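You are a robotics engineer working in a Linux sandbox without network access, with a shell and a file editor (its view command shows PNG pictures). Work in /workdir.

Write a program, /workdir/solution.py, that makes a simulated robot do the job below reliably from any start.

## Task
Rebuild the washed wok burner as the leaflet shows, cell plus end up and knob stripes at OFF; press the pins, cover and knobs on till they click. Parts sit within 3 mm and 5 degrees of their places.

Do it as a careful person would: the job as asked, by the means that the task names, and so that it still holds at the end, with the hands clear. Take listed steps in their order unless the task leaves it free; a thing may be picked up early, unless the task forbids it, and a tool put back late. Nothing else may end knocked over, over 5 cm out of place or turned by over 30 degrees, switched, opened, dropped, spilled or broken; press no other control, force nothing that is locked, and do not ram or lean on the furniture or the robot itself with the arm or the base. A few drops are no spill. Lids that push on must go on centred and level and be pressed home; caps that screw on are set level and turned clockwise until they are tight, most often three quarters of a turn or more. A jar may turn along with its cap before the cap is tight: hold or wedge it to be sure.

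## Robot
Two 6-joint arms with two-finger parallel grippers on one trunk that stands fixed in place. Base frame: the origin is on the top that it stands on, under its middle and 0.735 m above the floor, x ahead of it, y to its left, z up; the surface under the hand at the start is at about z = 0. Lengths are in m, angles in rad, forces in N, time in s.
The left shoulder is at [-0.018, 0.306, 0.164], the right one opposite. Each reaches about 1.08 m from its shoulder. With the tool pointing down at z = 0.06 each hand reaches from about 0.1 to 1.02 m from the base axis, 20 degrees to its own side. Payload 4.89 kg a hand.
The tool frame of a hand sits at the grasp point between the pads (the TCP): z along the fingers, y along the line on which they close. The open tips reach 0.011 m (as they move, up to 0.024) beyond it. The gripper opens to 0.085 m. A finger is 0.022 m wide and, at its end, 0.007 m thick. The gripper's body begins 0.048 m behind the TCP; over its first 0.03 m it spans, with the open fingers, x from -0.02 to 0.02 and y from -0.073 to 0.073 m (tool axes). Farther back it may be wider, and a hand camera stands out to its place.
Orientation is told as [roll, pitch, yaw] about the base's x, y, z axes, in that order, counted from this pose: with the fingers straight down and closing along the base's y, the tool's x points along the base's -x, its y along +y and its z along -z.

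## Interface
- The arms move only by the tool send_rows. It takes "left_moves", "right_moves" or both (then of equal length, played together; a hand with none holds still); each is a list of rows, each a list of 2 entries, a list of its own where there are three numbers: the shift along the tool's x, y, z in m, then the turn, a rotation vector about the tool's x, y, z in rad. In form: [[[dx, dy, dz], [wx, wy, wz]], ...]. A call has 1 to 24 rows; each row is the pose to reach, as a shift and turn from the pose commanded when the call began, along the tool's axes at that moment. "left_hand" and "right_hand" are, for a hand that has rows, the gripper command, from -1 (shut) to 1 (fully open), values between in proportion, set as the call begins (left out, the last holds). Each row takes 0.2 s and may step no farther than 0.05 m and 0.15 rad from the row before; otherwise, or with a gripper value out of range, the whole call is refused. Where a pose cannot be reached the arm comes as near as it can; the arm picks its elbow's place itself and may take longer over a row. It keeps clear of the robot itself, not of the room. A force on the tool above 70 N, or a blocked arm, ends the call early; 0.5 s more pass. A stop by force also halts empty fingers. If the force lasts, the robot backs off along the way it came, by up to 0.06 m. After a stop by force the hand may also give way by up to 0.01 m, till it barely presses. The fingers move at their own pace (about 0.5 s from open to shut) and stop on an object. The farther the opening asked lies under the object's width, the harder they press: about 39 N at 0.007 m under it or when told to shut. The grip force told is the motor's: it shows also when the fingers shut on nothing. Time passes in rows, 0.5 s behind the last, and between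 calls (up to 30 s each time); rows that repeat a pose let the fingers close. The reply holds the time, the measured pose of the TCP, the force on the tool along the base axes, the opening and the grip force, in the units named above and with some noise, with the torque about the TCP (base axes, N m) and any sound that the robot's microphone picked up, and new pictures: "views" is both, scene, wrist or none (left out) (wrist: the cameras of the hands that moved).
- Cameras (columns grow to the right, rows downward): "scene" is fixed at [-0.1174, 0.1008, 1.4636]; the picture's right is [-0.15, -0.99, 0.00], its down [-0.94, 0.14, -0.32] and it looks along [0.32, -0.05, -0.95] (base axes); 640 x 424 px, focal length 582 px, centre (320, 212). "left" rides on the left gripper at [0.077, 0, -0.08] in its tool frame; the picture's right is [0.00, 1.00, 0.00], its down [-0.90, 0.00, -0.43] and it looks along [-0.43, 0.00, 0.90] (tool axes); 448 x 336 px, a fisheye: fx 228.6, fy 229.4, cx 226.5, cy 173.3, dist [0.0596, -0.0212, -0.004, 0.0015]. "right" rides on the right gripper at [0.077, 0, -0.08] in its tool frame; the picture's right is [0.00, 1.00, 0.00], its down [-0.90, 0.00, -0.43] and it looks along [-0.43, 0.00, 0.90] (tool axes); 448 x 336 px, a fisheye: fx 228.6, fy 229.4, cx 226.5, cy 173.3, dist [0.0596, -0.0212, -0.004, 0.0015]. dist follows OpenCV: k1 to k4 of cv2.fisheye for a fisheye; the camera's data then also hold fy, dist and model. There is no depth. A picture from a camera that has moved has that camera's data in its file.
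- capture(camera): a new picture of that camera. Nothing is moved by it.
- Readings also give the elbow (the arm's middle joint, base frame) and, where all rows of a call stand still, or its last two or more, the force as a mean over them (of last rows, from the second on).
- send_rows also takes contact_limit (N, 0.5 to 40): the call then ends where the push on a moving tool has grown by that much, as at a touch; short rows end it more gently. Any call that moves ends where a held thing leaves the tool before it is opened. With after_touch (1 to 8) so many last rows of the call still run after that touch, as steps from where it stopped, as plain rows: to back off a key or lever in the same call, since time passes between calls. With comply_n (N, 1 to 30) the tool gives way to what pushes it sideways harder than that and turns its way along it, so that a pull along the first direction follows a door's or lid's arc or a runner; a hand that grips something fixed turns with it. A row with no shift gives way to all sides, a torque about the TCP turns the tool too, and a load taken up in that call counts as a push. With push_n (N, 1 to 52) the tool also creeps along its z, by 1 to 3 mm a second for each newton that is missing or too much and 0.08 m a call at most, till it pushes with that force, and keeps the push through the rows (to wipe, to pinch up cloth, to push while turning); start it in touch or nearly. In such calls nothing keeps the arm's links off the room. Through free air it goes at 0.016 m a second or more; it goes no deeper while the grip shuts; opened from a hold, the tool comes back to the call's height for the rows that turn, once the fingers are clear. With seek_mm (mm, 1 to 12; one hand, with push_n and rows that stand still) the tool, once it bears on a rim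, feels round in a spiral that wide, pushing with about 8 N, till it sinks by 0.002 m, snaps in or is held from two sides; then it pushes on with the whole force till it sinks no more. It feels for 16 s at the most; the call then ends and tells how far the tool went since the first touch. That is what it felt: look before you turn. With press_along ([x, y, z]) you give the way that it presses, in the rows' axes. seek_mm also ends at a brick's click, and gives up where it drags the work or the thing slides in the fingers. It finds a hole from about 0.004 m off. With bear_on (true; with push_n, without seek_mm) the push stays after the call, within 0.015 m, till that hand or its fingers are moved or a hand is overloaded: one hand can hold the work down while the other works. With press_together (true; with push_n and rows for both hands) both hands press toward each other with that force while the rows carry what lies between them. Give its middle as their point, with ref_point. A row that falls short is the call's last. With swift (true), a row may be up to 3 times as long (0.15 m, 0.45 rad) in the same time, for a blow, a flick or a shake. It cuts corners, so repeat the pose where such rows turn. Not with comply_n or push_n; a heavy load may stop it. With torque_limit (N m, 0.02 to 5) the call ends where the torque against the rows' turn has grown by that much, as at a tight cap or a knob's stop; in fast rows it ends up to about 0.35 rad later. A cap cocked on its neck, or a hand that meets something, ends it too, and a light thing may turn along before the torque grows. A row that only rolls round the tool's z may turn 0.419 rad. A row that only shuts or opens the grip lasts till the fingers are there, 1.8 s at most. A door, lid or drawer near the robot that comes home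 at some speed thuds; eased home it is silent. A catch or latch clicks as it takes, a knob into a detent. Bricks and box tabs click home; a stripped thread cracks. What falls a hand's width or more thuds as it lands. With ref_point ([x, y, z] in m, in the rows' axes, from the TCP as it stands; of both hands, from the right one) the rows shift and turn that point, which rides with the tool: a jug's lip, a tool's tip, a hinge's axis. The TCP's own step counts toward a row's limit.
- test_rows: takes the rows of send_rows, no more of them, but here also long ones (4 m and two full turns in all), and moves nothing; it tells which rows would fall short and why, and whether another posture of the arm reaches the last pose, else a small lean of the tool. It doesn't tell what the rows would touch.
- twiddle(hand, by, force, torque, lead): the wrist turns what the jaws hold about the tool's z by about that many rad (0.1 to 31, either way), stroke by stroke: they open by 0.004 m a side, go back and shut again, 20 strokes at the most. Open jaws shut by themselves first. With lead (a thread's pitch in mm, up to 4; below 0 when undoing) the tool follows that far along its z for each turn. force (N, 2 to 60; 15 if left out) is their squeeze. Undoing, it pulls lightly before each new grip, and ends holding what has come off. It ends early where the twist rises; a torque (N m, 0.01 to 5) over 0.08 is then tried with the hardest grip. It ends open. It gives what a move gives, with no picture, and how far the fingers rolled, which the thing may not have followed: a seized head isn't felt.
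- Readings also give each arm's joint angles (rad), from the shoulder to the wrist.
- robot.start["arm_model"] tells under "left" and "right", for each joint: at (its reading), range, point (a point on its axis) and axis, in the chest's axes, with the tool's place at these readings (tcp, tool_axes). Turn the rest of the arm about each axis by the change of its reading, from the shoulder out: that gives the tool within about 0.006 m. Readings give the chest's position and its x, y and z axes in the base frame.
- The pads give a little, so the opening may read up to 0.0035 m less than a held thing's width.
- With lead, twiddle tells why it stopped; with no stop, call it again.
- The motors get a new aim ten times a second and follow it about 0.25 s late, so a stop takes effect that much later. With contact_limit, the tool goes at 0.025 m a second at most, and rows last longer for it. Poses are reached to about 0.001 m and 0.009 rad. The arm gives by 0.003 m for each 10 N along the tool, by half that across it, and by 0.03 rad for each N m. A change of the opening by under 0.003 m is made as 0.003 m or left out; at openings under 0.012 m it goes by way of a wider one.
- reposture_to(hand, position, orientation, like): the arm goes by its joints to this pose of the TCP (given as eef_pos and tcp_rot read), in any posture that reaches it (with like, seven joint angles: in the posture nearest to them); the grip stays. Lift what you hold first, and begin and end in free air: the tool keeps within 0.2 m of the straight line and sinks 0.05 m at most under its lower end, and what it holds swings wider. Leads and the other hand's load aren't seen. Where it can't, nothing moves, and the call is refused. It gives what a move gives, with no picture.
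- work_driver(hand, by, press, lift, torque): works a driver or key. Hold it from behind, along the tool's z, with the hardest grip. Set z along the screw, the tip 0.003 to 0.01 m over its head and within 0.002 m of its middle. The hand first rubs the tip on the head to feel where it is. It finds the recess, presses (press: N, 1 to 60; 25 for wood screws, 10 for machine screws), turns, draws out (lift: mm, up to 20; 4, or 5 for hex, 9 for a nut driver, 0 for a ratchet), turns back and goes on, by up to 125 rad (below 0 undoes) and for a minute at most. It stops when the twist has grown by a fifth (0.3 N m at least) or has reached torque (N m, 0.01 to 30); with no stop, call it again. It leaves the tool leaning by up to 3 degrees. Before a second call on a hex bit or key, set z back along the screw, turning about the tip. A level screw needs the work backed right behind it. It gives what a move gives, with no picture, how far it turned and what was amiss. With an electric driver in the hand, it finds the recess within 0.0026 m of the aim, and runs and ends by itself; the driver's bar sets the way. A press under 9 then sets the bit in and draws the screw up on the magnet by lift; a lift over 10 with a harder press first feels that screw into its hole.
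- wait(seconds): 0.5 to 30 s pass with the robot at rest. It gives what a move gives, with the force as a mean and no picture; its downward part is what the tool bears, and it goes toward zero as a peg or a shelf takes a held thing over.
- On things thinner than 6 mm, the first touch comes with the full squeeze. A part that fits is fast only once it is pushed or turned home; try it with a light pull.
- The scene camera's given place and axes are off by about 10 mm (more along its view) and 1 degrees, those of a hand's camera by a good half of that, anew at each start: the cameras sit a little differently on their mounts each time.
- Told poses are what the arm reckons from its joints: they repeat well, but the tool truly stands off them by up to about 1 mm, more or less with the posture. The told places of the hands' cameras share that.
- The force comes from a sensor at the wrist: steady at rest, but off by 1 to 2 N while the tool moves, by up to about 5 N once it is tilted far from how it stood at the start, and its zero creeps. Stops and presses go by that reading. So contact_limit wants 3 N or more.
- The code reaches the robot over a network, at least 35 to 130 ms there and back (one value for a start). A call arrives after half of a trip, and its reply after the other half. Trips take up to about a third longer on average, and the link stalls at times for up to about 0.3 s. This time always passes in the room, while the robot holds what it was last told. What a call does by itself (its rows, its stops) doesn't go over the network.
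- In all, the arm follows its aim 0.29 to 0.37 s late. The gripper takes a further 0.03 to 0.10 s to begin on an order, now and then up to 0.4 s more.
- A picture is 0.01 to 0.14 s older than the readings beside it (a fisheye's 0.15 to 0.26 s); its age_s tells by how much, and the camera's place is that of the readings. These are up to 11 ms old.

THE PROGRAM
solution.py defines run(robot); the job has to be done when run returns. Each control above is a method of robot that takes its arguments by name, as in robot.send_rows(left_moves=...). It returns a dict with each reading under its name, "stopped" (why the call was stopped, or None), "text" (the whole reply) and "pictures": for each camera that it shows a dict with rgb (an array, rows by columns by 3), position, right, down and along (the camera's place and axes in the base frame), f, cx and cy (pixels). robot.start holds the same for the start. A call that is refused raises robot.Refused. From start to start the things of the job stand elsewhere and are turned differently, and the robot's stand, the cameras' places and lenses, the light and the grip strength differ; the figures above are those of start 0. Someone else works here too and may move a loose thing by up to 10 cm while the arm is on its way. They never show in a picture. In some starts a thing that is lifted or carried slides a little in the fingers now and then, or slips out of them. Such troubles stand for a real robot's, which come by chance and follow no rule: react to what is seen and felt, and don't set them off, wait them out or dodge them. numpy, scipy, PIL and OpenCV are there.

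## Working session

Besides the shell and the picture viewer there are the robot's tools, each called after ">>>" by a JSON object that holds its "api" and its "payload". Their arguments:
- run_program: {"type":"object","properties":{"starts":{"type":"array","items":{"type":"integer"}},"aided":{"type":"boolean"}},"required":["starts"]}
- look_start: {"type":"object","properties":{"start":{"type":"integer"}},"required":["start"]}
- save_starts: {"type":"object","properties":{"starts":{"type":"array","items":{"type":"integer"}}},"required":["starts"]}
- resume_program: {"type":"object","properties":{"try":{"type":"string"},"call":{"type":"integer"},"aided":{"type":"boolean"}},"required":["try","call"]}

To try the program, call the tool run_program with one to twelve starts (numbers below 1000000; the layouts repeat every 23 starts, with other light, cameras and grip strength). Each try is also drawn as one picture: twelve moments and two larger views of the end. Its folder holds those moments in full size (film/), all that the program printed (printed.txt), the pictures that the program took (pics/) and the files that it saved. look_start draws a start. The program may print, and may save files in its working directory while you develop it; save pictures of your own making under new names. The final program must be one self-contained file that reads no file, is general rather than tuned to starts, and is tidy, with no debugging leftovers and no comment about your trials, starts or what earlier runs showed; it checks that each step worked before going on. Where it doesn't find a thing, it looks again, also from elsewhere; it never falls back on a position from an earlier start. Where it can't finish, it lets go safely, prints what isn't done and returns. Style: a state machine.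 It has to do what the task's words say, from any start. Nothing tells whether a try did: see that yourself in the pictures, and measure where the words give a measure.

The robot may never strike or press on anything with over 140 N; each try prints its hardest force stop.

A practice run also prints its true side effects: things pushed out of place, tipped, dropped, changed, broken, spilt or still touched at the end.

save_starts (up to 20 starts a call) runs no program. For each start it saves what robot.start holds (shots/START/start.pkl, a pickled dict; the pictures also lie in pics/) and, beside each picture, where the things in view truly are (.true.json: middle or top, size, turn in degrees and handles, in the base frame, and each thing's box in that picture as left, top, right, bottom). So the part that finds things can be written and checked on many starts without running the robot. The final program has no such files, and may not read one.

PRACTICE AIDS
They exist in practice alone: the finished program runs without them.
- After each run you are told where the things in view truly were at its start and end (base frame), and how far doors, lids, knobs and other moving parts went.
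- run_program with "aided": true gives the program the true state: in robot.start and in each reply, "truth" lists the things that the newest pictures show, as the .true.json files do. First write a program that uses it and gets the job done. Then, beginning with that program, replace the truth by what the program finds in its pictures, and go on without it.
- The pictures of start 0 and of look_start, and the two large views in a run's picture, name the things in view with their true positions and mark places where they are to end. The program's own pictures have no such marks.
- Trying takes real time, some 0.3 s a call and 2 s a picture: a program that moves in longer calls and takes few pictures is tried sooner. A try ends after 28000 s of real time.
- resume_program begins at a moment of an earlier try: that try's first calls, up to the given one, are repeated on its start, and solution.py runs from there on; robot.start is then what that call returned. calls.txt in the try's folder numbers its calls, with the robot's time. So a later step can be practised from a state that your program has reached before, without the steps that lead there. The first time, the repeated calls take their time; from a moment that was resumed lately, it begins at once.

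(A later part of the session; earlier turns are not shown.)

```bash
cd /workdir; cat src/f_scene.py
```

```text
# ---------------------------------------------------------------- finding things

CELL_SIZE = 0.002
STANDING = [0.01, 0.01, 1e-6, 1e-6, 1e-6, 0.2]
LOOSE = [0.01, 0.01, 0.01, 0.3, 0.3, 0.3]
GROUND = [box((-2000, -2000, -100), (2000, 2000, 0)), tube(0, 52, 0, 20),
          tube(0, 76, 0, 60, 60, 420), tube(0, 76, 0, 60, 60, -420)]


def colour_map(image, colour):
    """How much each pixel of a balanced picture looks like the named colour."""
    red, green, blue = np.moveaxis(image, -1, 0)
    warmth = (red - blue) / (red + blue + 0.1)
    if colour == 'dark':
        return ramp(-np.maximum(np.maximum(red, green), blue), -0.55, -0.35)
    if colour == 'teal':
        return ramp((green - red) / (green + red + 0.1), 0.005, 0.035) * ramp(green, 0.3, 0.5)
    if colour == 'blue':
        return ramp(-warmth, 0.1, 0.22)
    hue = (green - blue) / np.maximum(red - blue, 0.01)
    low, high = {'red': (-0.4, 0.2), 'copper': (0.15, 0.52), 'brass': (0.52, 1.1)}[colour]
    return ramp(warmth, 0.12, 0.3) * ramp(hue, low - 0.05, low + 0.05) * ramp(-hue, -high - 0.05, -high + 0.05)


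def tint(views, point, colour):
    """How much the views show the colour at a point."""
    return np.mean([colour_map(sample(view.image, view.project(point[None])), colour) for view in views])


def chart(views, area, height, colour, hiders):
    """Edge directions and a colour on a level plane, as all the views together show them."""
    coarse = flat_grid(*(np.arange(low, high, 4 * CELL_SIZE) for low, high in area), height)
    size = (coarse.shape[1] * 4, coarse.shape[0] * 4)
    total, weights = np.zeros((*size[::-1], 3), np.float32), np.full(size[::-1], 0.15, np.float32)
    for view in views:
        pixels, seen = view.sees(coarse)
        distance = norm(coarse - view.eye)
        seen &= distance < 0.55
        if seen.any():
            seen[seen] = ~hiders.hide(coarse[seen], view.eye)
            weight = cv2.erode(np.float32(seen * np.minimum(0.3 / distance, 1.4) ** 3), np.ones((2, 2)))
            weight = cv2.resize(weight, size)
            flat = sample(view.image, cv2.resize(np.float32(pixels), size))
            total[..., :2] += grain(flat, 0.025) * weight[..., None]
            if colour:
                total[..., 2] += colour_map(flat, colour) * weight
            weights += weight
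    return total / weights[..., None], coarse[0, 0] - [1.5 * CELL_SIZE, 1.5 * CELL_SIZE, 0]


def stencil(model, rest, level):
    """What a chart shows of a thing in a resting pose, sliced at a level: its rims and its area."""
    edges = edges_moved(rest, model.edges)
    half = math.ceil((norm(edges[:, 0, :2]).max() + 0.012) / CELL_SIZE)
    offsets = np.arange(-half, half + 1) * CELL_SIZE
    grid = flat_grid(offsets, offsets, level - 0.5 * MM)
    distance = model.bulk.distance(carry(inverse(rest), grid.reshape(-1, 3))).reshape(grid.shape[:2])
    inside, around = distance < 0, (distance > 0.003) & (distance < 0.011)
    kernel = np.zeros(grid.shape, np.float32)
    kernel[..., 2] = inside / inside.sum() - 0.7 * around / around.sum()
    rims = edges[(np.abs(edges[:, 0, 2] - level) < 0.8 * MM) & (np.abs(edges[:, 1, 2]) < 0.1)]
    for place, tangent in rims[:, :2]:
        column, row = np.round(place[:2] / CELL_SIZE).astype(int) + half
        kernel[row, column, :2] -= doubled(tangent) / len(rims)
    return kernel


def spots(model, colour, level, rests, views, area, floor, hiders, count):
    """The likeliest poses of a thing that rests in one of the given ways on a floor."""
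    evidence, corner = chart(views, area, floor + level, colour, hiders)
    responses = [cv2.filter2D(evidence[..., channel], -1, kernel[..., channel], borderType=cv2.BORDER_CONSTANT)
                 for kernel in (stencil(model, rest, level) for rest in rests) for channel in range(3)]
    responses = np.reshape(responses, (len(rests), 3, *evidence.shape[:2]))
    rims, colours = responses[:, :2].sum(1), responses[:, 2]
    responses = np.minimum(colours + rims, 2 * colours) if colour else rims
    best = responses.max(0)
    rows, columns = np.nonzero((best == maximum_filter(best, 9)) & (best > 0.15))
    order = np.argsort(-best[rows, columns])[:count]
    return [shift(corner[0] + column * CELL_SIZE, corner[1] + row * CELL_SIZE, floor)
            @ rests[responses[:, row, column].argmax()] for row, column in zip(rows[order], columns[order])]


def resting(model, spin, lean):
    """The pose of a thing that leans over the origin with its lowest point at height 0."""
    pose = turn(2, spin) @ turn(0, lean) @ shift(*-model.middle)
    return shift(z=-carry(pose, model.edges[:, 0])[:, 2].min()) @ pose


def peaks(scores, count):
    """The highest peaks of scores that go round a circle."""
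    found = np.flatnonzero(scores == maximum_filter(scores, 9, mode='wrap'))
    return found[np.argsort(-scores[found])][:count]


def square(point, reach):
    return np.add.outer(point[:2], [-reach, reach])


def closest(views, point, count=5):
    """The nearest views that show a point."""
    shown = [view for view in views if view.sees(point[None])[1][0]]
    return sorted(shown, key=lambda view: norm(view.eye - point))[:count]


def stripe_turned(pose, views):
    """A knob's pose, turned so that its x runs along the white stripe, and how clear that is."""
    angles = np.linspace(0, TURN, 120, endpoint=False)
    radii = np.linspace(5, 16, 8)[:, None] * MM
    points = carry(pose, np.stack(np.broadcast_arrays(radii * np.cos(angles), radii * np.sin(angles), 0.024), -1))
    total, counts = np.zeros(len(angles)), np.full(len(angles), 0.5)
    for view in views:
        pixels, seen = view.sees(points)
        level = sample(view.image, pixels).mean(-1)
        sides = np.maximum(np.roll(level, 12, 1), np.roll(level, -12, 1))
        total += ((level - sides) / (level + sides + 0.1) * seen).sum(0)
        counts += seen.sum(0)
    score = total / counts
    near = np.abs(wrap(angles - angles[score.argmax()])) < 0.3
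    mean = (np.maximum(score - score.max() / 2, 0) * near * np.exp(1j * angles)).sum()
    return pose @ turn(2, np.angle(mean)), score.max()


def stripe_aligned(pose, views):
    """A knob's pose, turned so that its x runs exactly along the edges of its stripe."""
    pose = stripe_turned(pose, views)[0]
    stripe = fit(STRIPE, pose, views, [MM, MM, 1e-6, 1e-6, 1e-6, 0.1], None, (3, 2, 1.5, 1.5), pose[:3, :3])
    return pose @ turn(2, between(pose, stripe)[1][2])


def held_pose(model, expected, views, down):
    """A held part's pose in the tool's frame, and the views that still show it so.

    Since the older views it may have slid down the pads.
    """
    sag = 0.05 if model in (PAN, RING) else 0.01
    slack, newest = [2 * MM, 0.7 * MM, 0.5 * MM, sag, 0.015, 0.01], views[-1:]
    if model is KNOB:
        expected = stripe_aligned(expected, newest)
    pose = fit(model, expected, views, slack, None, (4, 3, 2, 1.5))
    slid = best_shift(model, pose, newest, np.outer(np.arange(3, 13, 0.5) * MM, down))[1]
    slid = fit(model, slid, newest, slack, None, (3, 2, 1.5))
    trace('held', round(match(model, pose, newest), 2), round(match(model, slid, newest), 2), ((slid - pose)[:3, 3] / MM).round(1))  # dev
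    if match(model, slid, newest) > max(match(model, pose, newest) + 0.15, 0.4):
        pose, views = slid, newest
    return (stripe_aligned(pose, newest) if model is KNOB else pose), views


def astray(kind, pose, seat):
    """How far a part is off its seat, as a share of the 3 mm and 5 degrees that are allowed."""
    error = inverse(seat) @ pose
    angle = tilt(error) if kind.round else norm(between(seat, pose)[1])
    return max(norm(carry(error, kind.model.middle) - kind.model.middle) / 0.003, angle / math.radians(5))


@dataclass(eq=False)
class Part:
    kind: Kind
    pose: np.ndarray = None      # None while it isn't known to lie anywhere
    seat: np.ndarray = None      # in the case's frame, once it sits there
    last: np.ndarray = None      # the point at which it went missing

    @property
    def middle(self):
        return carry(self.pose, self.kind.model.middle)


class Scene:
    """What is known of the table and the things on it."""

    def __init__(self, robot_balls):
        self.mounts = {hand: np.eye(4) for hand in HANDS}
        self.case = self.mat = self.leaflet = None
        self.parts = [Part(kind) for kind in KINDS for _ in kind.seats]
        low = (robot_balls[:, :3] - robot_balls[:, 3:]).min(0)
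        high = (robot_balls[:, :3] + robot_balls[:, 3:]).max(0)
        self.far = max(high[0], 0.7)
        self.right, self.left = min(low[1], -BASE[1] - 0.1), max(high[1], BASE[1] + 0.1)

    @property
    def area(self):
        return (-0.05, self.far - 0.02), (self.right + 0.02, self.left - 0.02)

    def within(self, area):
        return np.clip(area, *np.transpose(self.area)[:, :, None])

    def loose(self):
        return [part for part in self.parts if part.seat is None]

    def forget(self, parts):
        for part in parts:
            if part.pose is not None:
                part.pose, part.last = None, part.middle

    def store(self):
        """The point about which most of the loose parts stand."""
        return self.case[:3, 3] if self.mat is None else carry(self.mat, MAT.middle)

    def things(self, *without):
        """The solids of all that has been found."""
        known = [(CASE, self.case), (MAT, self.mat), (LEAFLET, self.leaflet)]
        known += [(part.kind.model, part.pose) for part in self.parts if part not in without]
        return GROUND + [solid for model, pose in known if pose is not None for solid in moved(pose, model.solids)]

    def on_case(self, case):
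        """The solids of the seated parts, for a case at this pose."""
        return GROUND + [solid for part in self.parts if part.seat is not None
                         for solid in moved(case @ part.seat, part.kind.model.solids)]

    def fixtures(self):
        return self.things(*self.parts)

    def walls(self):
        return [box((-2000, -3000, 0), (2000, self.right / MM, 2000)),
                box((-2000, self.left / MM, 0), (2000, 3000, 2000)),
                box((self.far / MM, -2000, 0), (3000, 2000, 2000))]

    def find_walls(self, views):
        """The table's edges, where the bright top meets the darker walls."""
        def edge(places, others, across):
            points = flat_grid(places, others) if across == 0 else flat_grid(others, places).swapaxes(0, 1)
            total, counts = 0, 10
            for view in views:
                pixels, seen = view.sees(points)
                level = np.log(sample(view.image, pixels).mean(-1) + 0.05)
                seen = seen[:, :-4] & seen[:, 4:]
                total += (np.clip(level[:, :-4] - level[:, 4:], -0.3, 0.3) * seen).sum(0)
                counts += seen.sum(0)
            score = total / counts
            return places[score.argmax() + 2] if score.max() > 0.13 else None

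        along = np.arange(0, 0.6, 0.02)
        found = (edge(np.arange(-0.45, -1.2, -0.002), along, 1), edge(np.arange(0.45, 1.2, 0.002), along, 1),
                 edge(np.arange(0.6, 1.0, 0.002), np.arange(-0.5, 0, 0.02), 0))
        self.right, self.left, self.far = (old if new is None else new for old, new
                                           in zip((self.right, self.left, self.far), found))
        return dict(zip(('right', 'left', 'far'), found))

    def burner_spots(self, views):
        """The likeliest places of the case's black ring."""
        return spots(CASE, 'dark', 0.1, [np.eye(4)], views, self.area, 0, Solids(self.walls()), 2)

    def find_case(self, hand, views):
        """Tries every heading of the case, and keeps the first that bears a close fit."""
        own = [view for view in views if view.hand == hand]
        for spot in self.burner_spots(own):
            near = closest(own, carry(spot, [0, 0, 0.1]), 4)
            poses = [spot @ turn(2, spin) for spin in np.arange(0, TURN, 0.07)]
            scores = np.array([sum(best_shift(CASE, pose, [view], nearby(0.016, 0.002))[0] for view in near)
                               for pose in poses])
            for index in peaks(scores, 2):
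                self.case = poses[index]
                if self.calibrate(hand, views):
                    return True
                self.case = None
        return False

    def calibrate(self, hand, views):
        """Fits the case and the way that this hand's camera sits on its mount."""
        own = [view for view in views if view.hand == hand]
        case = self.case
        for reaches in ((14, 12, 10, 8, 6), (6, 4, 3), (3, 2, 1.5)):
            hiders = Solids(self.on_case(case))
            case = fit(CASE, case, own, STANDING, hiders, reaches, calibrate=True)
        trace('calibrate', hand, match(CASE, case, own, hiders), case[:2, 3], heading(case))  # dev
        if match(CASE, case, own, hiders) < 0.68:
            self.mounts[hand] = np.eye(4)
            return False
        self.case = case
        for part in self.parts:
            part.pose = part.pose if part.seat is None else case @ part.seat
        return True

    def find_leaflet(self, views):
        hiders = Solids(moved(self.case, CASE.solids))
        score, pose = max((best_shift(LEAFLET, shift(x, y), views, nearby(0.03, 0.004), hiders)
                           for x in self.far - np.array([0.17, 0.23])
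                           for y in np.arange(self.right + 0.23, self.left - 0.2, 0.06)), key=lambda entry: entry[0])
        self.leaflet = pose if score > 0.2 else None

    def find_mat(self, views):
        """Finds the drying board by its colour, and its heading by its edges and the racked arms."""
        known, self.mat = self.mat, None
        hiders = Solids(self.things())
        if known is not None:
            self.mat = fit(MAT, known, closest(views, carry(known, MAT.middle), 8), STANDING, hiders, (3, 2, 1.5))
            return
        evidence, corner = chart(views, self.area, 0.008, 'teal', hiders)
        teal = cv2.GaussianBlur(np.float32(evidence[..., 2] > 0.2), (0, 0), 40, borderType=cv2.BORDER_CONSTANT)
        middle = corner + CELL_SIZE * np.r_[np.unravel_index(teal.argmax(), teal.shape)[::-1], 0]
        near = closest(views, middle, 5)
        scores, poses = zip(*(best_shift(MAT, shift(*middle[:2]) @ turn(2, spin) @ shift(*-MAT.middle[:2]),
                                         near, nearby(0.036, 0.003), hiders) for spin in np.arange(0, TURN, 0.045)))
        best = 0.3
        for index in peaks(np.array(scores), 4):
            pose = fit(MAT, poses[index], near, STANDING, hiders)
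            racked = np.mean([match(ARM, pose @ place, near, hiders) for place in seats(RACK, 0)])
            score = match(MAT, pose, near, hiders) + racked - 0.15
            trace('mat', score, racked, pose[:2, 3], heading(pose))  # dev
            if score > best:
                best, self.mat = score, pose

    def grounded(self, points):
        """The points on the table, the mat or the deck that lie straight under or over these."""
        points, fixtures = np.array(points) * [1, 1, 0], Solids(self.fixtures())
        for height in (8, 15, DECK):
            points[fixtures.distance(points + 2 * MM * UP) < 0, 2] = height * MM
        return points

    def settled(self, model, pose):
        """The pose with the thing's lowest point on the ground under its middle."""
        ground = self.grounded([carry(pose, model.middle)])[0, 2]
        return shift(z=ground - carry(pose, model.edges[:, 0])[:, 2].min()) @ pose

    def propped(self, model, pose):
        """The pose with one side raised, where the thing stands across the mat's edge."""
        middle, points = carry(pose, model.middle), carry(pose, model.edges[::3, 0])
        heights = np.minimum(self.grounded(points)[:, 2], 8 * MM)
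        if np.ptp(heights) == 0:
            return pose
        uphill = unit((heights - heights.mean()) @ points * [1, 1, 0])
        lean = 5.5 * MM / ((points - middle) @ uphill).max()
        return nudged(pose, middle, np.r_[0, 0, 5.5 * MM - points[:, 2].min(), np.cross(uphill, UP) * min(lean, 0.4)])

    def free_places(self, part, count=4):
        """Points on the bare table with room around them, the roomiest and nearest first."""
        points = flat_grid(np.arange(0.22, 0.6, 0.02), np.arange(self.right + 0.1, self.left - 0.1, 0.02)).reshape(-1, 3)
        room = Solids(self.things()[1:] + self.walls()).distance(points) - part.kind.model.size
        worth = np.where(room > 0.03, np.minimum(room, 0.1) - 0.04 * norm(points - part.middle), -1)
        places = []
        while len(places) < count and worth.max() > -1:
            places.append(points[worth.argmax()])
            worth[norm(points - places[-1]) < 0.17] = -1
        return places

    def homes(self, kind):
        return [] if self.mat is None else [self.mat @ home for home in kind.homes]

    def measure(self, kind, guess, views, hiders):
        """A score and a refined pose; the guess's height and lean hold unless others fit clearly better."""
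        model, results = kind.model, []
        starts = [(guess, STANDING, 0), (self.propped(model, guess), LOOSE, 0.06)]
        if tilt(guess) > 0.3:
            starts = [(shift(z=height * MM) @ guess, LOOSE, 0.03) for height in (-6, -3, 0, 4)]
            starts.append((guess, STANDING, -0.07 * (tilt(guess) > 1.5)))
        for pose, slack, handicap in starts:
            pose = best_shift(model, pose, views, nearby(0.006, 0.0015), hiders)[1]
            if model is KNOB:
                pose = stripe_turned(fit(model, pose, views, slack, hiders, (4, 3)), views)[0]
            pose = fit(model, pose, views, slack, hiders, (4, 3, 2, 1.5))
            points = carry(pose, model.edges[::3, 0])
            afloat = hiders.distance(points).min() > 3 * MM or points[:, 2].min() < -3 * MM
            results.append((match(model, pose, views, hiders) - handicap - 0.3 * afloat, pose))
        score, pose = max(results, key=lambda entry: entry[0])
        if model is CELL and tilt(pose) > 1:
            pose = max((pose, pose @ shift(z=0.0595) @ DOWN), key=lambda way: tint(views, carry(way, 0.008 * UP), 'red'))
        mistaken = (model in (KNOB, COVER) and (stripe_turned(pose, views)[1] > 0.1) != (model is KNOB)
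                    or model is PIN and (tint(views, carry(pose, model.middle), 'copper') > 0.3) != (kind.colour == 'copper'))
        return score - 0.3 * mistaken, pose

    def scan(self, kind, rests, points, views, count):
        """Tries a part's outline in each resting pose all round each point; gives the best poses."""
        things, shifts, tried = Solids(self.things()), nearby(0.012, 0.0015), []
        points = self.grounded(points)
        points = points[things.distance(points + 0.02 * UP) > -0.008]
        distances = [np.where(view.sees(points + 0.02 * UP)[1] & ~things.hide(points + 0.035 * UP, view.eye),
                              norm(points - view.eye), 9) for view in views]
        for point, distance in zip(points, np.transpose(distances)):
            near = [views[index] for index in np.argsort(distance)[:4] if distance[index] < 0.4]
            around = point + nearby(0.012, 0.002) + 0.01 * UP
            if sum(norm(sample(view.grain, view.project(around))).max() > 0.3 for view in near) > 1:
                tried += sorted((best_shift(kind.model, shift(*point) @ rest, near, shifts) for rest in rests),
                                key=lambda entry: -entry[0])[:2]
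        poses = (pose for _, pose in sorted(tried, key=lambda entry: -entry[0]))
        return list(itertools.islice((pose for pose in poses if self.vacant(kind, pose, 4 * MM)), count))

    def guesses(self, kind, views, area, floors, toppled):
        """Poses at which a part of this kind may stand or, with toppled, may lie or lean."""
        model, hiders = kind.model, Solids(self.things())
        spins = np.arange(0, TURN, TURN / 24)
        upright = [resting(model, spin, 0) for spin in (spins if model is ARM else [0])]
        sides = (1, -1) if model is ARM else (1,)
        leaning, lying = ([resting(model, spin, side * lean) for spin in spins for side in sides for lean in leans]
                          for leans in ((0.5, 0.88, 1.25), (TURN / 4,)))
        if kind.colour == 'white':
            points = flat_grid(*(np.arange(low + 0.012, high, 0.024) for low, high in area)).reshape(-1, 3)
            return self.scan(kind, leaning + lying if toppled else upright, points, views, 70 if toppled else 10)
        level, rests = (kind.lying, lying) if toppled else (kind.level, upright)
        found = [self.settled(model, spot) for floor in floors for spot in
                 spots(model, kind.colour, level * MM, rests, views, area, floor, hiders, len(kind.seats) + 5)]
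        if toppled and found:
            return found + self.scan(kind, leaning, [carry(pose, model.middle) for pose in found], views, 6)
        return self.homes(kind) + found

    def candidates(self, kind, views, guesses):
        """Scores and poses of what may be parts of this kind."""
        model, hiders, found = kind.model, Solids(self.things()), []
        for guess in guesses:
            middle = carry(guess, model.middle)
            near = closest(views, middle)
            taken = any(score > 0.65 and norm(carry(pose, model.middle) - middle) < 0.012 for score, pose in found)
            if len(near) > 1 and not taken and self.vacant(kind, guess, 9 * MM):
                found.append(self.measure(kind, guess, near, hiders))
        return found

    def vacant(self, kind, pose, overlap=3 * MM):
        """Whether a part could be there without running into what is known."""
        cores = [[*carry(pose @ place, [max(middle, 0), 0, 0]), half.min()] for place, half, middle in kind.model.solids]
        solids = [solid for solid in self.things() + self.walls() if solid[0][2, 3] > 0.016 or solid[2] >= 0]
        return Solids(solids).gap(np.array(cores)) > -overlap

    def find_parts(self, views, area, floors=(0.004,), toppled=False):
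        """Looks for the parts whose places aren't known: the plainest first, as they hide the others."""
        plain, dark = ('blue', 'brass', 'red', 'copper'), ('dark', None)
        for colours, least in ((plain, 0.58), (dark, 0.62), (plain + dark, 0.5), (('white',), 0.48)):
            missing = [part for part in self.parts if part.pose is None and part.kind.colour in colours
                       and (part.kind.lying or not toppled)]
            found = [(score, kind, pose) for kind in dict.fromkeys(part.kind for part in missing) for score, pose
                     in self.candidates(kind, views, self.guesses(kind, views, area, floors, toppled))]
            for score, kind, pose in sorted(found, key=lambda entry: -entry[0]):
                part = next((part for part in missing if part.kind is kind and part.pose is None), None)
                ok = part and score > least and self.vacant(kind, pose)  # dev
                found_trace(self, kind, score, pose, ok)  # dev
                if part and score > least and self.vacant(kind, pose):
                    part.pose = pose

    def fit_case(self, views, hiders):
        """The case's pose as these views show it, or None if it isn't about where it was."""
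        hiders = Solids(self.on_case(self.case) + hiders)
        case = fit(CASE, self.case, views, [2 * MM, 2 * MM, 0.5 * MM, 0.002, 0.002, 0.01], hiders, (4, 3, 2, 1.5))
        trace('case', (between(self.case, case)[0] / MM).round(2), between(self.case, case)[1].round(4), round(match(CASE, case, views, hiders), 2))  # dev
        return case if match(CASE, case, views, hiders) > 0.35 else None

    def measure_seated(self, part, views, seat):
        """A part's pose at its seat: snug unless another fits clearly better; None if it isn't there."""
        model, hiders = part.kind.model, Solids(self.things(part)[1:])
        starts = [(seat, [MM, MM, 0.3 * MM, 0.005, 0.005, 0.01], 0)]
        starts += [(shift(z=share * part.kind.entry * MM) @ seat, LOOSE, 0.12) for share in (0, 0.5, 1)]
        results = []
        for pose, slack, handicap in starts:
            pose = fit(model, pose, views, slack, hiders, (6, 4, 3, 2, 1.5) if handicap else (3, 2, 1.5))
            results.append((match(model, pose, views, hiders) - handicap, pose))
        score, pose = max(results, key=lambda entry: entry[0])
        pose = stripe_aligned(pose, views) if model is KNOB else pose
        trace('seated', part.kind.name, [round(float(r[0]), 2) for r in results], (between(seat, pose)[0] / MM).round(1), np.degrees(between(seat, pose)[1]).round(1), round(astray(part.kind, pose, seat), 2))  # dev
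        return pose if score > 0.25 else None
```

```bash
cd /workdir; cat src/g_plan.py src/h_worker.py
```

```text
# ---------------------------------------------------------------- choosing where to look from

CAMERA = shift(0.077, 0, -0.08) @ turn(1, -0.445) @ turn(2, TURN / 4)


def seconds(a, b):
    """About how long the tool takes from one pose to another."""
    move, spin = between(a, b)
    return max(norm(move) / 0.2, norm(spin) / 0.65)


def viewpoint(target, yaw, lean, distance):
    """The tool pose that has the target in the clear part of the picture, above the fingers."""
    return shift(*target) @ turn(2, yaw) @ turn(1, -lean) @ DOWN @ shift(*-carry(CAMERA, [0, -0.15 * distance, distance]))


def in_sight(camera, points, hiders, robot_balls):
    """Which points a camera at this pose would show."""
    eye = camera[:3, 3]
    x, y, z = carry(inverse(camera), points).T
    seen = (np.abs(x) < 1.1 * z) & (np.abs(y) < 0.72 * z)
    rays, centres = points[seen] - eye, robot_balls[:, :3] - eye
    outside = norm(centres) > robot_balls[:, 3] + 0.01
    centres, radii = centres[outside], robot_balls[outside, 3] + 0.004
    along = unit(rays) @ centres.T
    blocked = (along > 0) & (along < norm(rays)[:, None]) & (norm(centres) ** 2 - along ** 2 < radii ** 2)
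    seen[seen] = ~blocked.any(1)
    if seen.any():
        seen[seen] = ~hiders.hide(points[seen], eye)
    return seen


class Curiosity:
    """How much a further picture would tell about some points, after the views so far."""

    def __init__(self, points, near, views, hiders, slope=0.0):
        self.points, self.near, self.hiders, self.slope = points, near, hiders, slope
        self.past = []
        for view in views:
            seen = view.sees(points)[1]
            if seen.any():
                seen[seen] = ~hiders.hide(points[seen], view.eye)
                self.past.append((self.clarity(view.eye) * seen, unit(view.eye - points)))

    def clarity(self, eye):
        sight = eye - self.points
        slope = np.arccos(unit(sight)[:, 2])
        return ramp(-norm(sight), -1.5 * self.near, -self.near) * ramp(slope, self.slope - 0.6, self.slope)

    def left(self, eye=None):
        """For each point, the share that is still unknown, as seen from an eye or from anywhere."""
        share = np.ones(len(self.points))
        for clarity, sight in self.past:
            alike = 0 if eye is None else ramp((unit(eye - self.points) * sight).sum(1), 0.6, 0.98)
            share *= 1 - clarity * (0.65 + 0.33 * alike)
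        return share

    def gain(self, camera, robot_balls):
        eye = camera[:3, 3]
        return (self.left(eye) * self.clarity(eye)) @ in_sight(camera, self.points, self.hiders, robot_balls)


# ---------------------------------------------------------------- choosing a grip

HOVER = 0.055
RELEASE = 0.008
PAD = 11
SPINS = [turn(2, k * TURN / 24) for k in range(24)]
LEANS = (0, 0.2, -0.2, 0.4, -0.4, 0.6, -0.6, 0.8, -0.8, 1.0, -1.0)


@dataclass
class Plan:
    cost: float
    hand: str
    hold: np.ndarray       # the tool's pose in the part's frame
    width: float           # between the pads when they hold the part
    opening: float
    goal: np.ndarray       # where the part is to be put
    to_seat: bool = True


def upright_holds(kind):
    """Ways to hold a part from above: cost, the tool's pose, the width held and the opening to come with.

    The pads' lowest corner lies near the foot of the band, and their tips cross the part's axis
    in their middle or toward one side.
    """
    low, high = kind.band
    centre = shift(kind.wall * MM, 0, 0) if kind.model is ARM else shift(0, kind.wall * MM, 0)
    for lean, lift, aside, spare, flip in itertools.product(
            LEANS, (0, 3, -3), (0, -5, 5), (22, 9), (0, TURN / 2) if kind.wall else (0,)):
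        slant = abs(math.sin(lean))
        foot = low + lift + (PAD + aside) * slant
        contact = min(high - foot, (PAD - aside) / (slant + 1e-9))
        if contact > 3.5 and (lean or not aside):
            hold = (centre @ shift(z=foot * MM) @ turn(2, flip) @ turn(1, lean) @ DOWN
                    @ shift(-aside * np.sign(lean) * MM, 0, -fingertip(kind.thickness * MM)))
            cost = 3 * abs(lean) + 0.2 * abs(lift) + 0.04 * (aside + 5) + 0.6 * (spare < 20) + 2 * ramp(-contact, -8, -3)
            yield cost, hold, kind.thickness * MM, (kind.thickness + spare) * MM


def lying_holds(kind):
    """Ways to hold a toppled part at its waist, with the pads' lowest corner just over the ground."""
    waist, width, full_depth = kind.waist
    sides = (TURN / 4, -TURN / 4) if kind.model is ARM else (0,)
    for slope, flip, side, (cost, spare, share) in itertools.product(
            (0, 0.3, -0.3, -0.6, 0.65, 0.8, 0.95), (0, TURN / 2), sides, ((2, 22, 1), (2.6, 10, 1), (7, 5, 0.5))):
        sine, cosine, depth = abs(math.sin(slope)) + 1e-9, math.cos(slope), share * full_depth
        along = PAD * cosine - (min(depth * cosine / sine, 2 * PAD * cosine) - depth * sine / cosine) / 2
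        tips = shift((PAD * sine - depth) * MM, 0, (waist - np.sign(slope) * along) * MM)
        hold = turn(2, side) @ tips @ turn(1, TURN / 4 - slope) @ DOWN @ turn(2, flip) @ shift(z=-fingertip(width * MM))
        yield cost, hold, width * MM, min((width + spare) * MM, OPEN)


def pinched(planned, reached):
    """The hold once the pads have shut: as reached, but with the part centred and square between them."""
    move, spin = between(planned, reached)
    return planned @ twist([move[0], 0, move[2], 0, spin[1], 0])


def cheapest(plans):
    return min(filter(None, plans), key=lambda plan: plan.cost, default=None)


class Planner:
    """Finds a hand and a hold with which a part can be both taken and put.

    chance blurs the costs, so that a second try differs from the first.
    """

    def __init__(self, arms, scene, part, chance=0.0):
        self.arms, self.scene, self.part, self.chance = arms, scene, part, chance
        self.solids = scene.things(part)
        self.gauges = {hand: arms.gauge(hand, self.solids, scene.walls(), PARKED) for hand in HANDS}
        self.lies = part.kind.lying and tilt(part.pose) > 1.1
        self.holds = sorted([*upright_holds(part.kind)] * (not self.lies)
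                            + ([*lying_holds(part.kind)] if part.kind.lying and tilt(part.pose) > 0.3 else []),
                            key=lambda entry: entry[0])

    def around(self, point):
        return Solids([solid for solid in self.solids if Solids([solid]).distance(point[None])[0] < 0.22])

    def cost(self, hand, pose, nearby_solids, fingers):
        """How awkward it is to come down to this tool pose; infinite if it can't be done."""
        if pose[2, 2] > -0.4 or nearby_solids.gap(placed(pose, fingers)) < 0.8 * MM:
            return math.inf
        joints = [joints_for(hand, shift(z=height) @ pose) for height in (0, HOVER, HOVER + 0.04)]
        gaps = [nearby_solids.gap(placed(shift(z=height) @ pose, fingers)) for height in (0, 0.012, 0.03)]
        if min(gaps) < 0.8 * MM or any(q is None for q in joints):
            return math.inf
        gap, spare = np.min([self.gauges[hand](q, PALM_BALLS, fingers) for q in joints], 0)
        if gap < 0.005 or spare < 0.004:
            return math.inf
        q = joints[0]
        return (3 * ramp(-gaps[0], -0.006, 0) + 2 * ramp(-gaps[1], -0.012, 0) + 2 * ramp(-gap, -0.025, 0)
                + 2 * ramp(-spare, -0.03, 0) + 3 * ramp(-q[2], -0.9, -0.2) + 2 * ramp(abs(q[5]), 2.4, 3)
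                + 3 * (1 + pose[2, 2]))

    def best(self, goal, to_seat=True):
        """The cheapest plan that takes the part straight to a goal, or None."""
        part, kind = self.part, self.part.kind
        spins = SPINS[:1] if kind.model is ARM else SPINS
        at_part, at_goal = self.around(part.middle), self.around(goal[:3, 3])
        lowest, plan = math.inf, None
        for extra, hold, width, opening in self.holds:
            opened, released = (np.vstack([finger_balls(width), finger_balls(wider)]) for wider in (opening, width + RELEASE))
            for hand in HANDS if extra < lowest - 2 and (width == kind.thickness * MM or not to_seat) else ():
                takes = np.array([self.cost(hand, part.pose @ spin @ hold, at_part, opened) for spin in spins])
                if extra + takes.min() >= lowest:
                    continue
                puts = np.array([self.cost(hand, goal @ spin @ hold, at_goal, released) for spin in spins])
                rolls = [[0 if q is None else q[5] for q in (joints_for(hand, pose @ spin @ hold) for spin in spins)]
                         for pose in (part.pose, goal)]
                total = extra + takes[:, None] + puts + 0.3 * np.abs(np.subtract.outer(*rolls))
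                total += 0.3 * np.abs(rolls[0] - self.arms.joints(hand)[5])[:, None] + self.arms.parked(hand)
                total += self.chance * self.arms.random.random(total.shape)
                if to_seat and not kind.round:
                    total[~np.eye(len(spins), dtype=bool)] = math.inf
                take, put = np.unravel_index(total.argmin(), total.shape)
                if total[take, put] < lowest:
                    lowest = total[take, put]
                    plan = Plan(lowest, hand, spins[take] @ hold, width, opening,
                                goal @ spins[put] @ inverse(spins[take]), to_seat)
        return plan

    def stand_up(self, place):
        """The cheapest plan that stands the part on the table at this place."""
        model = self.part.kind.model
        spins = np.arange(0, TURN, TURN / 8 if model is ARM else TURN)
        return cheapest(self.best(shift(*place) @ resting(model, spin, 0), False) for spin in spins)

    def lay_down(self, place):
        """The cheapest plan that lays the part at this place in a direction in which it can be stood up."""
        kind, plans = self.part.kind, []
        for spin, lean in itertools.product(np.arange(0, TURN, TURN / 8), (TURN / 4, -TURN / 4)[:1 + (kind.model is ARM)]):
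            goal = shift(*place) @ resting(kind.model, spin, lean)
            plan = self.best(goal, False)
            then = plan and Planner(self.arms, self.scene, Part(kind, goal)).stand_up(place)
            if then:
                plan.cost += then.cost
                plans.append(plan)
        return cheapest(plans)

    def by_stages(self):
        """A plan that brings the part to a free place on the table, where it can be gripped better."""
        places = self.scene.free_places(self.part)
        plan = cheapest(map(self.stand_up, places))
        if plan is None and self.lies:
            plan = cheapest(map(self.lay_down, places))
        return plan


# ---------------------------------------------------------------- going about the table

class Worker:
    """Moves the hands among the things that are known, and looks for those that aren't."""

    def __init__(self, robot):
        self.robot, self.arms = robot, Arms(robot)
        self.scene = Scene(self.robot_balls())
        self.views, self.held = [], None

    def robot_balls(self, hand=None, q=None):
        """The whole robot, with one arm at other joint angles if they are given."""
        arms = self.arms
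        joints = {hand: q, OTHER[hand]: PARKED} if hand else {side: arms.joints(side) for side in HANDS}
        return np.vstack([TRUNK_BALLS] + [
            body_balls(side, joints[side], np.vstack([PALM_BALLS, finger_balls(arms.width(side))])) for side in HANDS])

    def snap(self, hand):
        reply = self.robot.capture(camera=hand)
        dump(self, hand, reply)  # dev
        self.views.append(View(reply['pictures'][hand], hand, self.scene.mounts, self.robot_balls()))
        return self.views[-1]

    def obstacles(self):
        """The known things, and room for those that may not have been seen."""
        scene = self.scene
        solids = scene.things(self.held) + [box((-2000, -2000, 0), (2000, 2000, 135 if scene.case is None else 62))]
        if scene.leaflet is None:
            solids.append(box((scene.far / MM - 130, -2000, 0), (2000, 2000, 280)))
        return solids

    def gauge(self, hand, width=0):
        """The gaps of an arm with its load, and its fingers as they are and at another opening."""
        arms = self.arms
        tool_balls = np.vstack([arms.tool_balls(hand), finger_balls(width or arms.width(hand))])
        gaps = arms.gauge(hand, self.obstacles(), self.scene.walls(), arms.joints(OTHER[hand]))
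        return lambda q: gaps(q, tool_balls)

    def raised(self, hand, pose, gaps):
        """The pose raised till the tool clears the things, or as far as the arm safely goes."""
        least = None
        for _ in range(20):
            q, higher = (joints_for(hand, shift(z=height) @ pose) for height in (0, 0.01))
            if q is None or higher is None or gaps(q)[0] > TRAVEL_GAP:
                break
            least = min(gaps(q)[1] - 0.004, 0) if least is None else least
            if gaps(higher)[1] < least:
                break
            pose = shift(z=0.01) @ pose
        return pose

    def path(self, hand, pose, width=None):
        arms, gaps = self.arms, self.gauge(hand, width)
        leave, arrive = (joints_for(hand, self.raised(hand, end, gaps)) for end in (arms.pose(hand), pose))
        if arrive is None:
            return None
        route = arms.route(hand, arms.joints(hand) if leave is None else leave, arrive, gaps)
        return route and [arms.joints(hand), *route, joints_for(hand, pose)]

    def travel(self, hand, pose, width=None, rest=2):
        """Takes a hand to a pose, over the things and with the other arm out of the way."""
        self.park(OTHER[hand])
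        self.go(hand, self.path(hand, pose, width), width=width, rest=rest)

    def go(self, hand, path, **options):
        """Follows a path; where the arm meets something, it goes back the way it came."""
        if not path:
            raise Trouble(f'the {hand} arm finds no clear way')
        stopped = self.arms.follow(hand, path, **options)
        if stopped and 'left the tool' not in stopped:
            here, steps = self.arms.joints(hand), spread(path, 0.02)
            self.arms.follow(hand, [here] + steps[np.argmin(norm(steps - here))::-1][:25])
        if stopped:
            raise Trouble(f'the {hand} arm was stopped on its way: {stopped}')

    def park(self, hand):
        if not self.arms.parked(hand):
            path = self.path(hand, tool_pose(hand, PARKED))
            if not path and not self.arms.parked(OTHER[hand]):
                self.go(OTHER[hand], self.path(OTHER[hand], tool_pose(OTHER[hand], PARKED)), rest=0)
                path = self.path(hand, tool_pose(hand, PARKED))
            self.go(hand, path, rest=0)

    def look(self, points, near, hands=HANDS, slope=0.0, yaws=(0, TURN), least=0.0):
        """Takes the picture that tells most about the points for the time that it costs."""
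        arms, random = self.arms, self.arms.random
        curiosity = Curiosity(points, near, self.views, Solids(self.scene.things(self.held)), slope)
        unknown = curiosity.left() ** 3 + 1e-9
        gauges = {hand: arms.gauge(hand, self.obstacles(), self.scene.walls(), PARKED) for hand in hands}
        tool_balls = np.vstack([PALM_BALLS, finger_balls(OPEN)])
        options = []
        for _ in range(1500):
            hand, target = random.choice(hands), points[random.choice(len(points), p=unknown / unknown.sum())]
            pose = viewpoint(target, random.uniform(*yaws), random.uniform(slope / 2 - 0.15, slope + 0.35),
                             near * random.uniform(0.75, 1.1))
            q = joints_for(hand, pose)
            if q is not None and np.all(np.array(gauges[hand](q, tool_balls)) > (0.012, 0.005)):
                gain = curiosity.gain(pose @ CAMERA, self.robot_balls(hand, q))
                time = 5 + seconds(arms.pose(hand), pose) + np.abs(q - arms.joints(hand))[5] + 5 * arms.parked(hand)
                options.append((gain / time * (gain > least), hand, pose))
                if len(options) == 70:
                    break
        for worth, hand, pose in sorted(options, key=lambda option: -option[0])[:3]:
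            if worth > 0:
                self.park(OTHER[hand])
                path = self.path(hand, pose, OPEN)
                if path:
                    self.go(hand, path, width=OPEN)
                    trace('look', hand, pose[:3, 3].round(2), round(worth, 2), round(curiosity.left().sum(), 1))  # dev
                    return self.snap(hand)
        return None

    def table_points(self, area):
        """Points just over the table, the mat and the deck where a part could be."""
        points = flat_grid(*(np.arange(low + 0.015, high, 0.03) for low, high in self.scene.within(area)))
        points = self.scene.grounded(points.reshape(-1, 3)) + 0.02 * UP
        return points[Solids(self.scene.fixtures()).distance(points) > 0]

    def calibrate(self, hand, hints):
        """Looks at the case from several sides until it and the camera's mount are known."""
        scene = self.scene
        for attempt in range(12):
            rings = [scene.case] if scene.case is not None else hints + scene.burner_spots(self.views)
            centre, reach = (rings[attempt // 6 % len(rings)], 0.14) if rings and attempt % 6 < 4 else (shift(0.35), 0.3)
            yaw = 1.1 * (attempt % 3 - 1)
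            self.look(carry(centre, nearby(reach, reach / 3) + 0.105 * UP), 0.32, (hand,), yaws=(yaw - 0.25, yaw + 0.25))
            if attempt >= 2 and (scene.find_case if scene.case is None else scene.calibrate)(hand, self.views):
                return
        raise Trouble('the case was not found')

    def sweep(self, hand):
        """Looks over the half of the table that is on this hand's side."""
        scene = self.scene
        for _ in range(12):
            scene.find_walls(self.views)
            middle = scene.case[1, 3]
            side = (middle, scene.left) if hand == 'left' else (scene.right, middle)
            if not self.look(self.table_points((scene.area[0], side)), 0.33, (hand,), slope=0.3, least=22):
                return

    def examine(self, points, count, least):
        """Takes close, slanting pictures of the points while they still tell enough."""
        for _ in range(count):
            if not self.look(points, 0.21, slope=0.55, least=least):
                return
```

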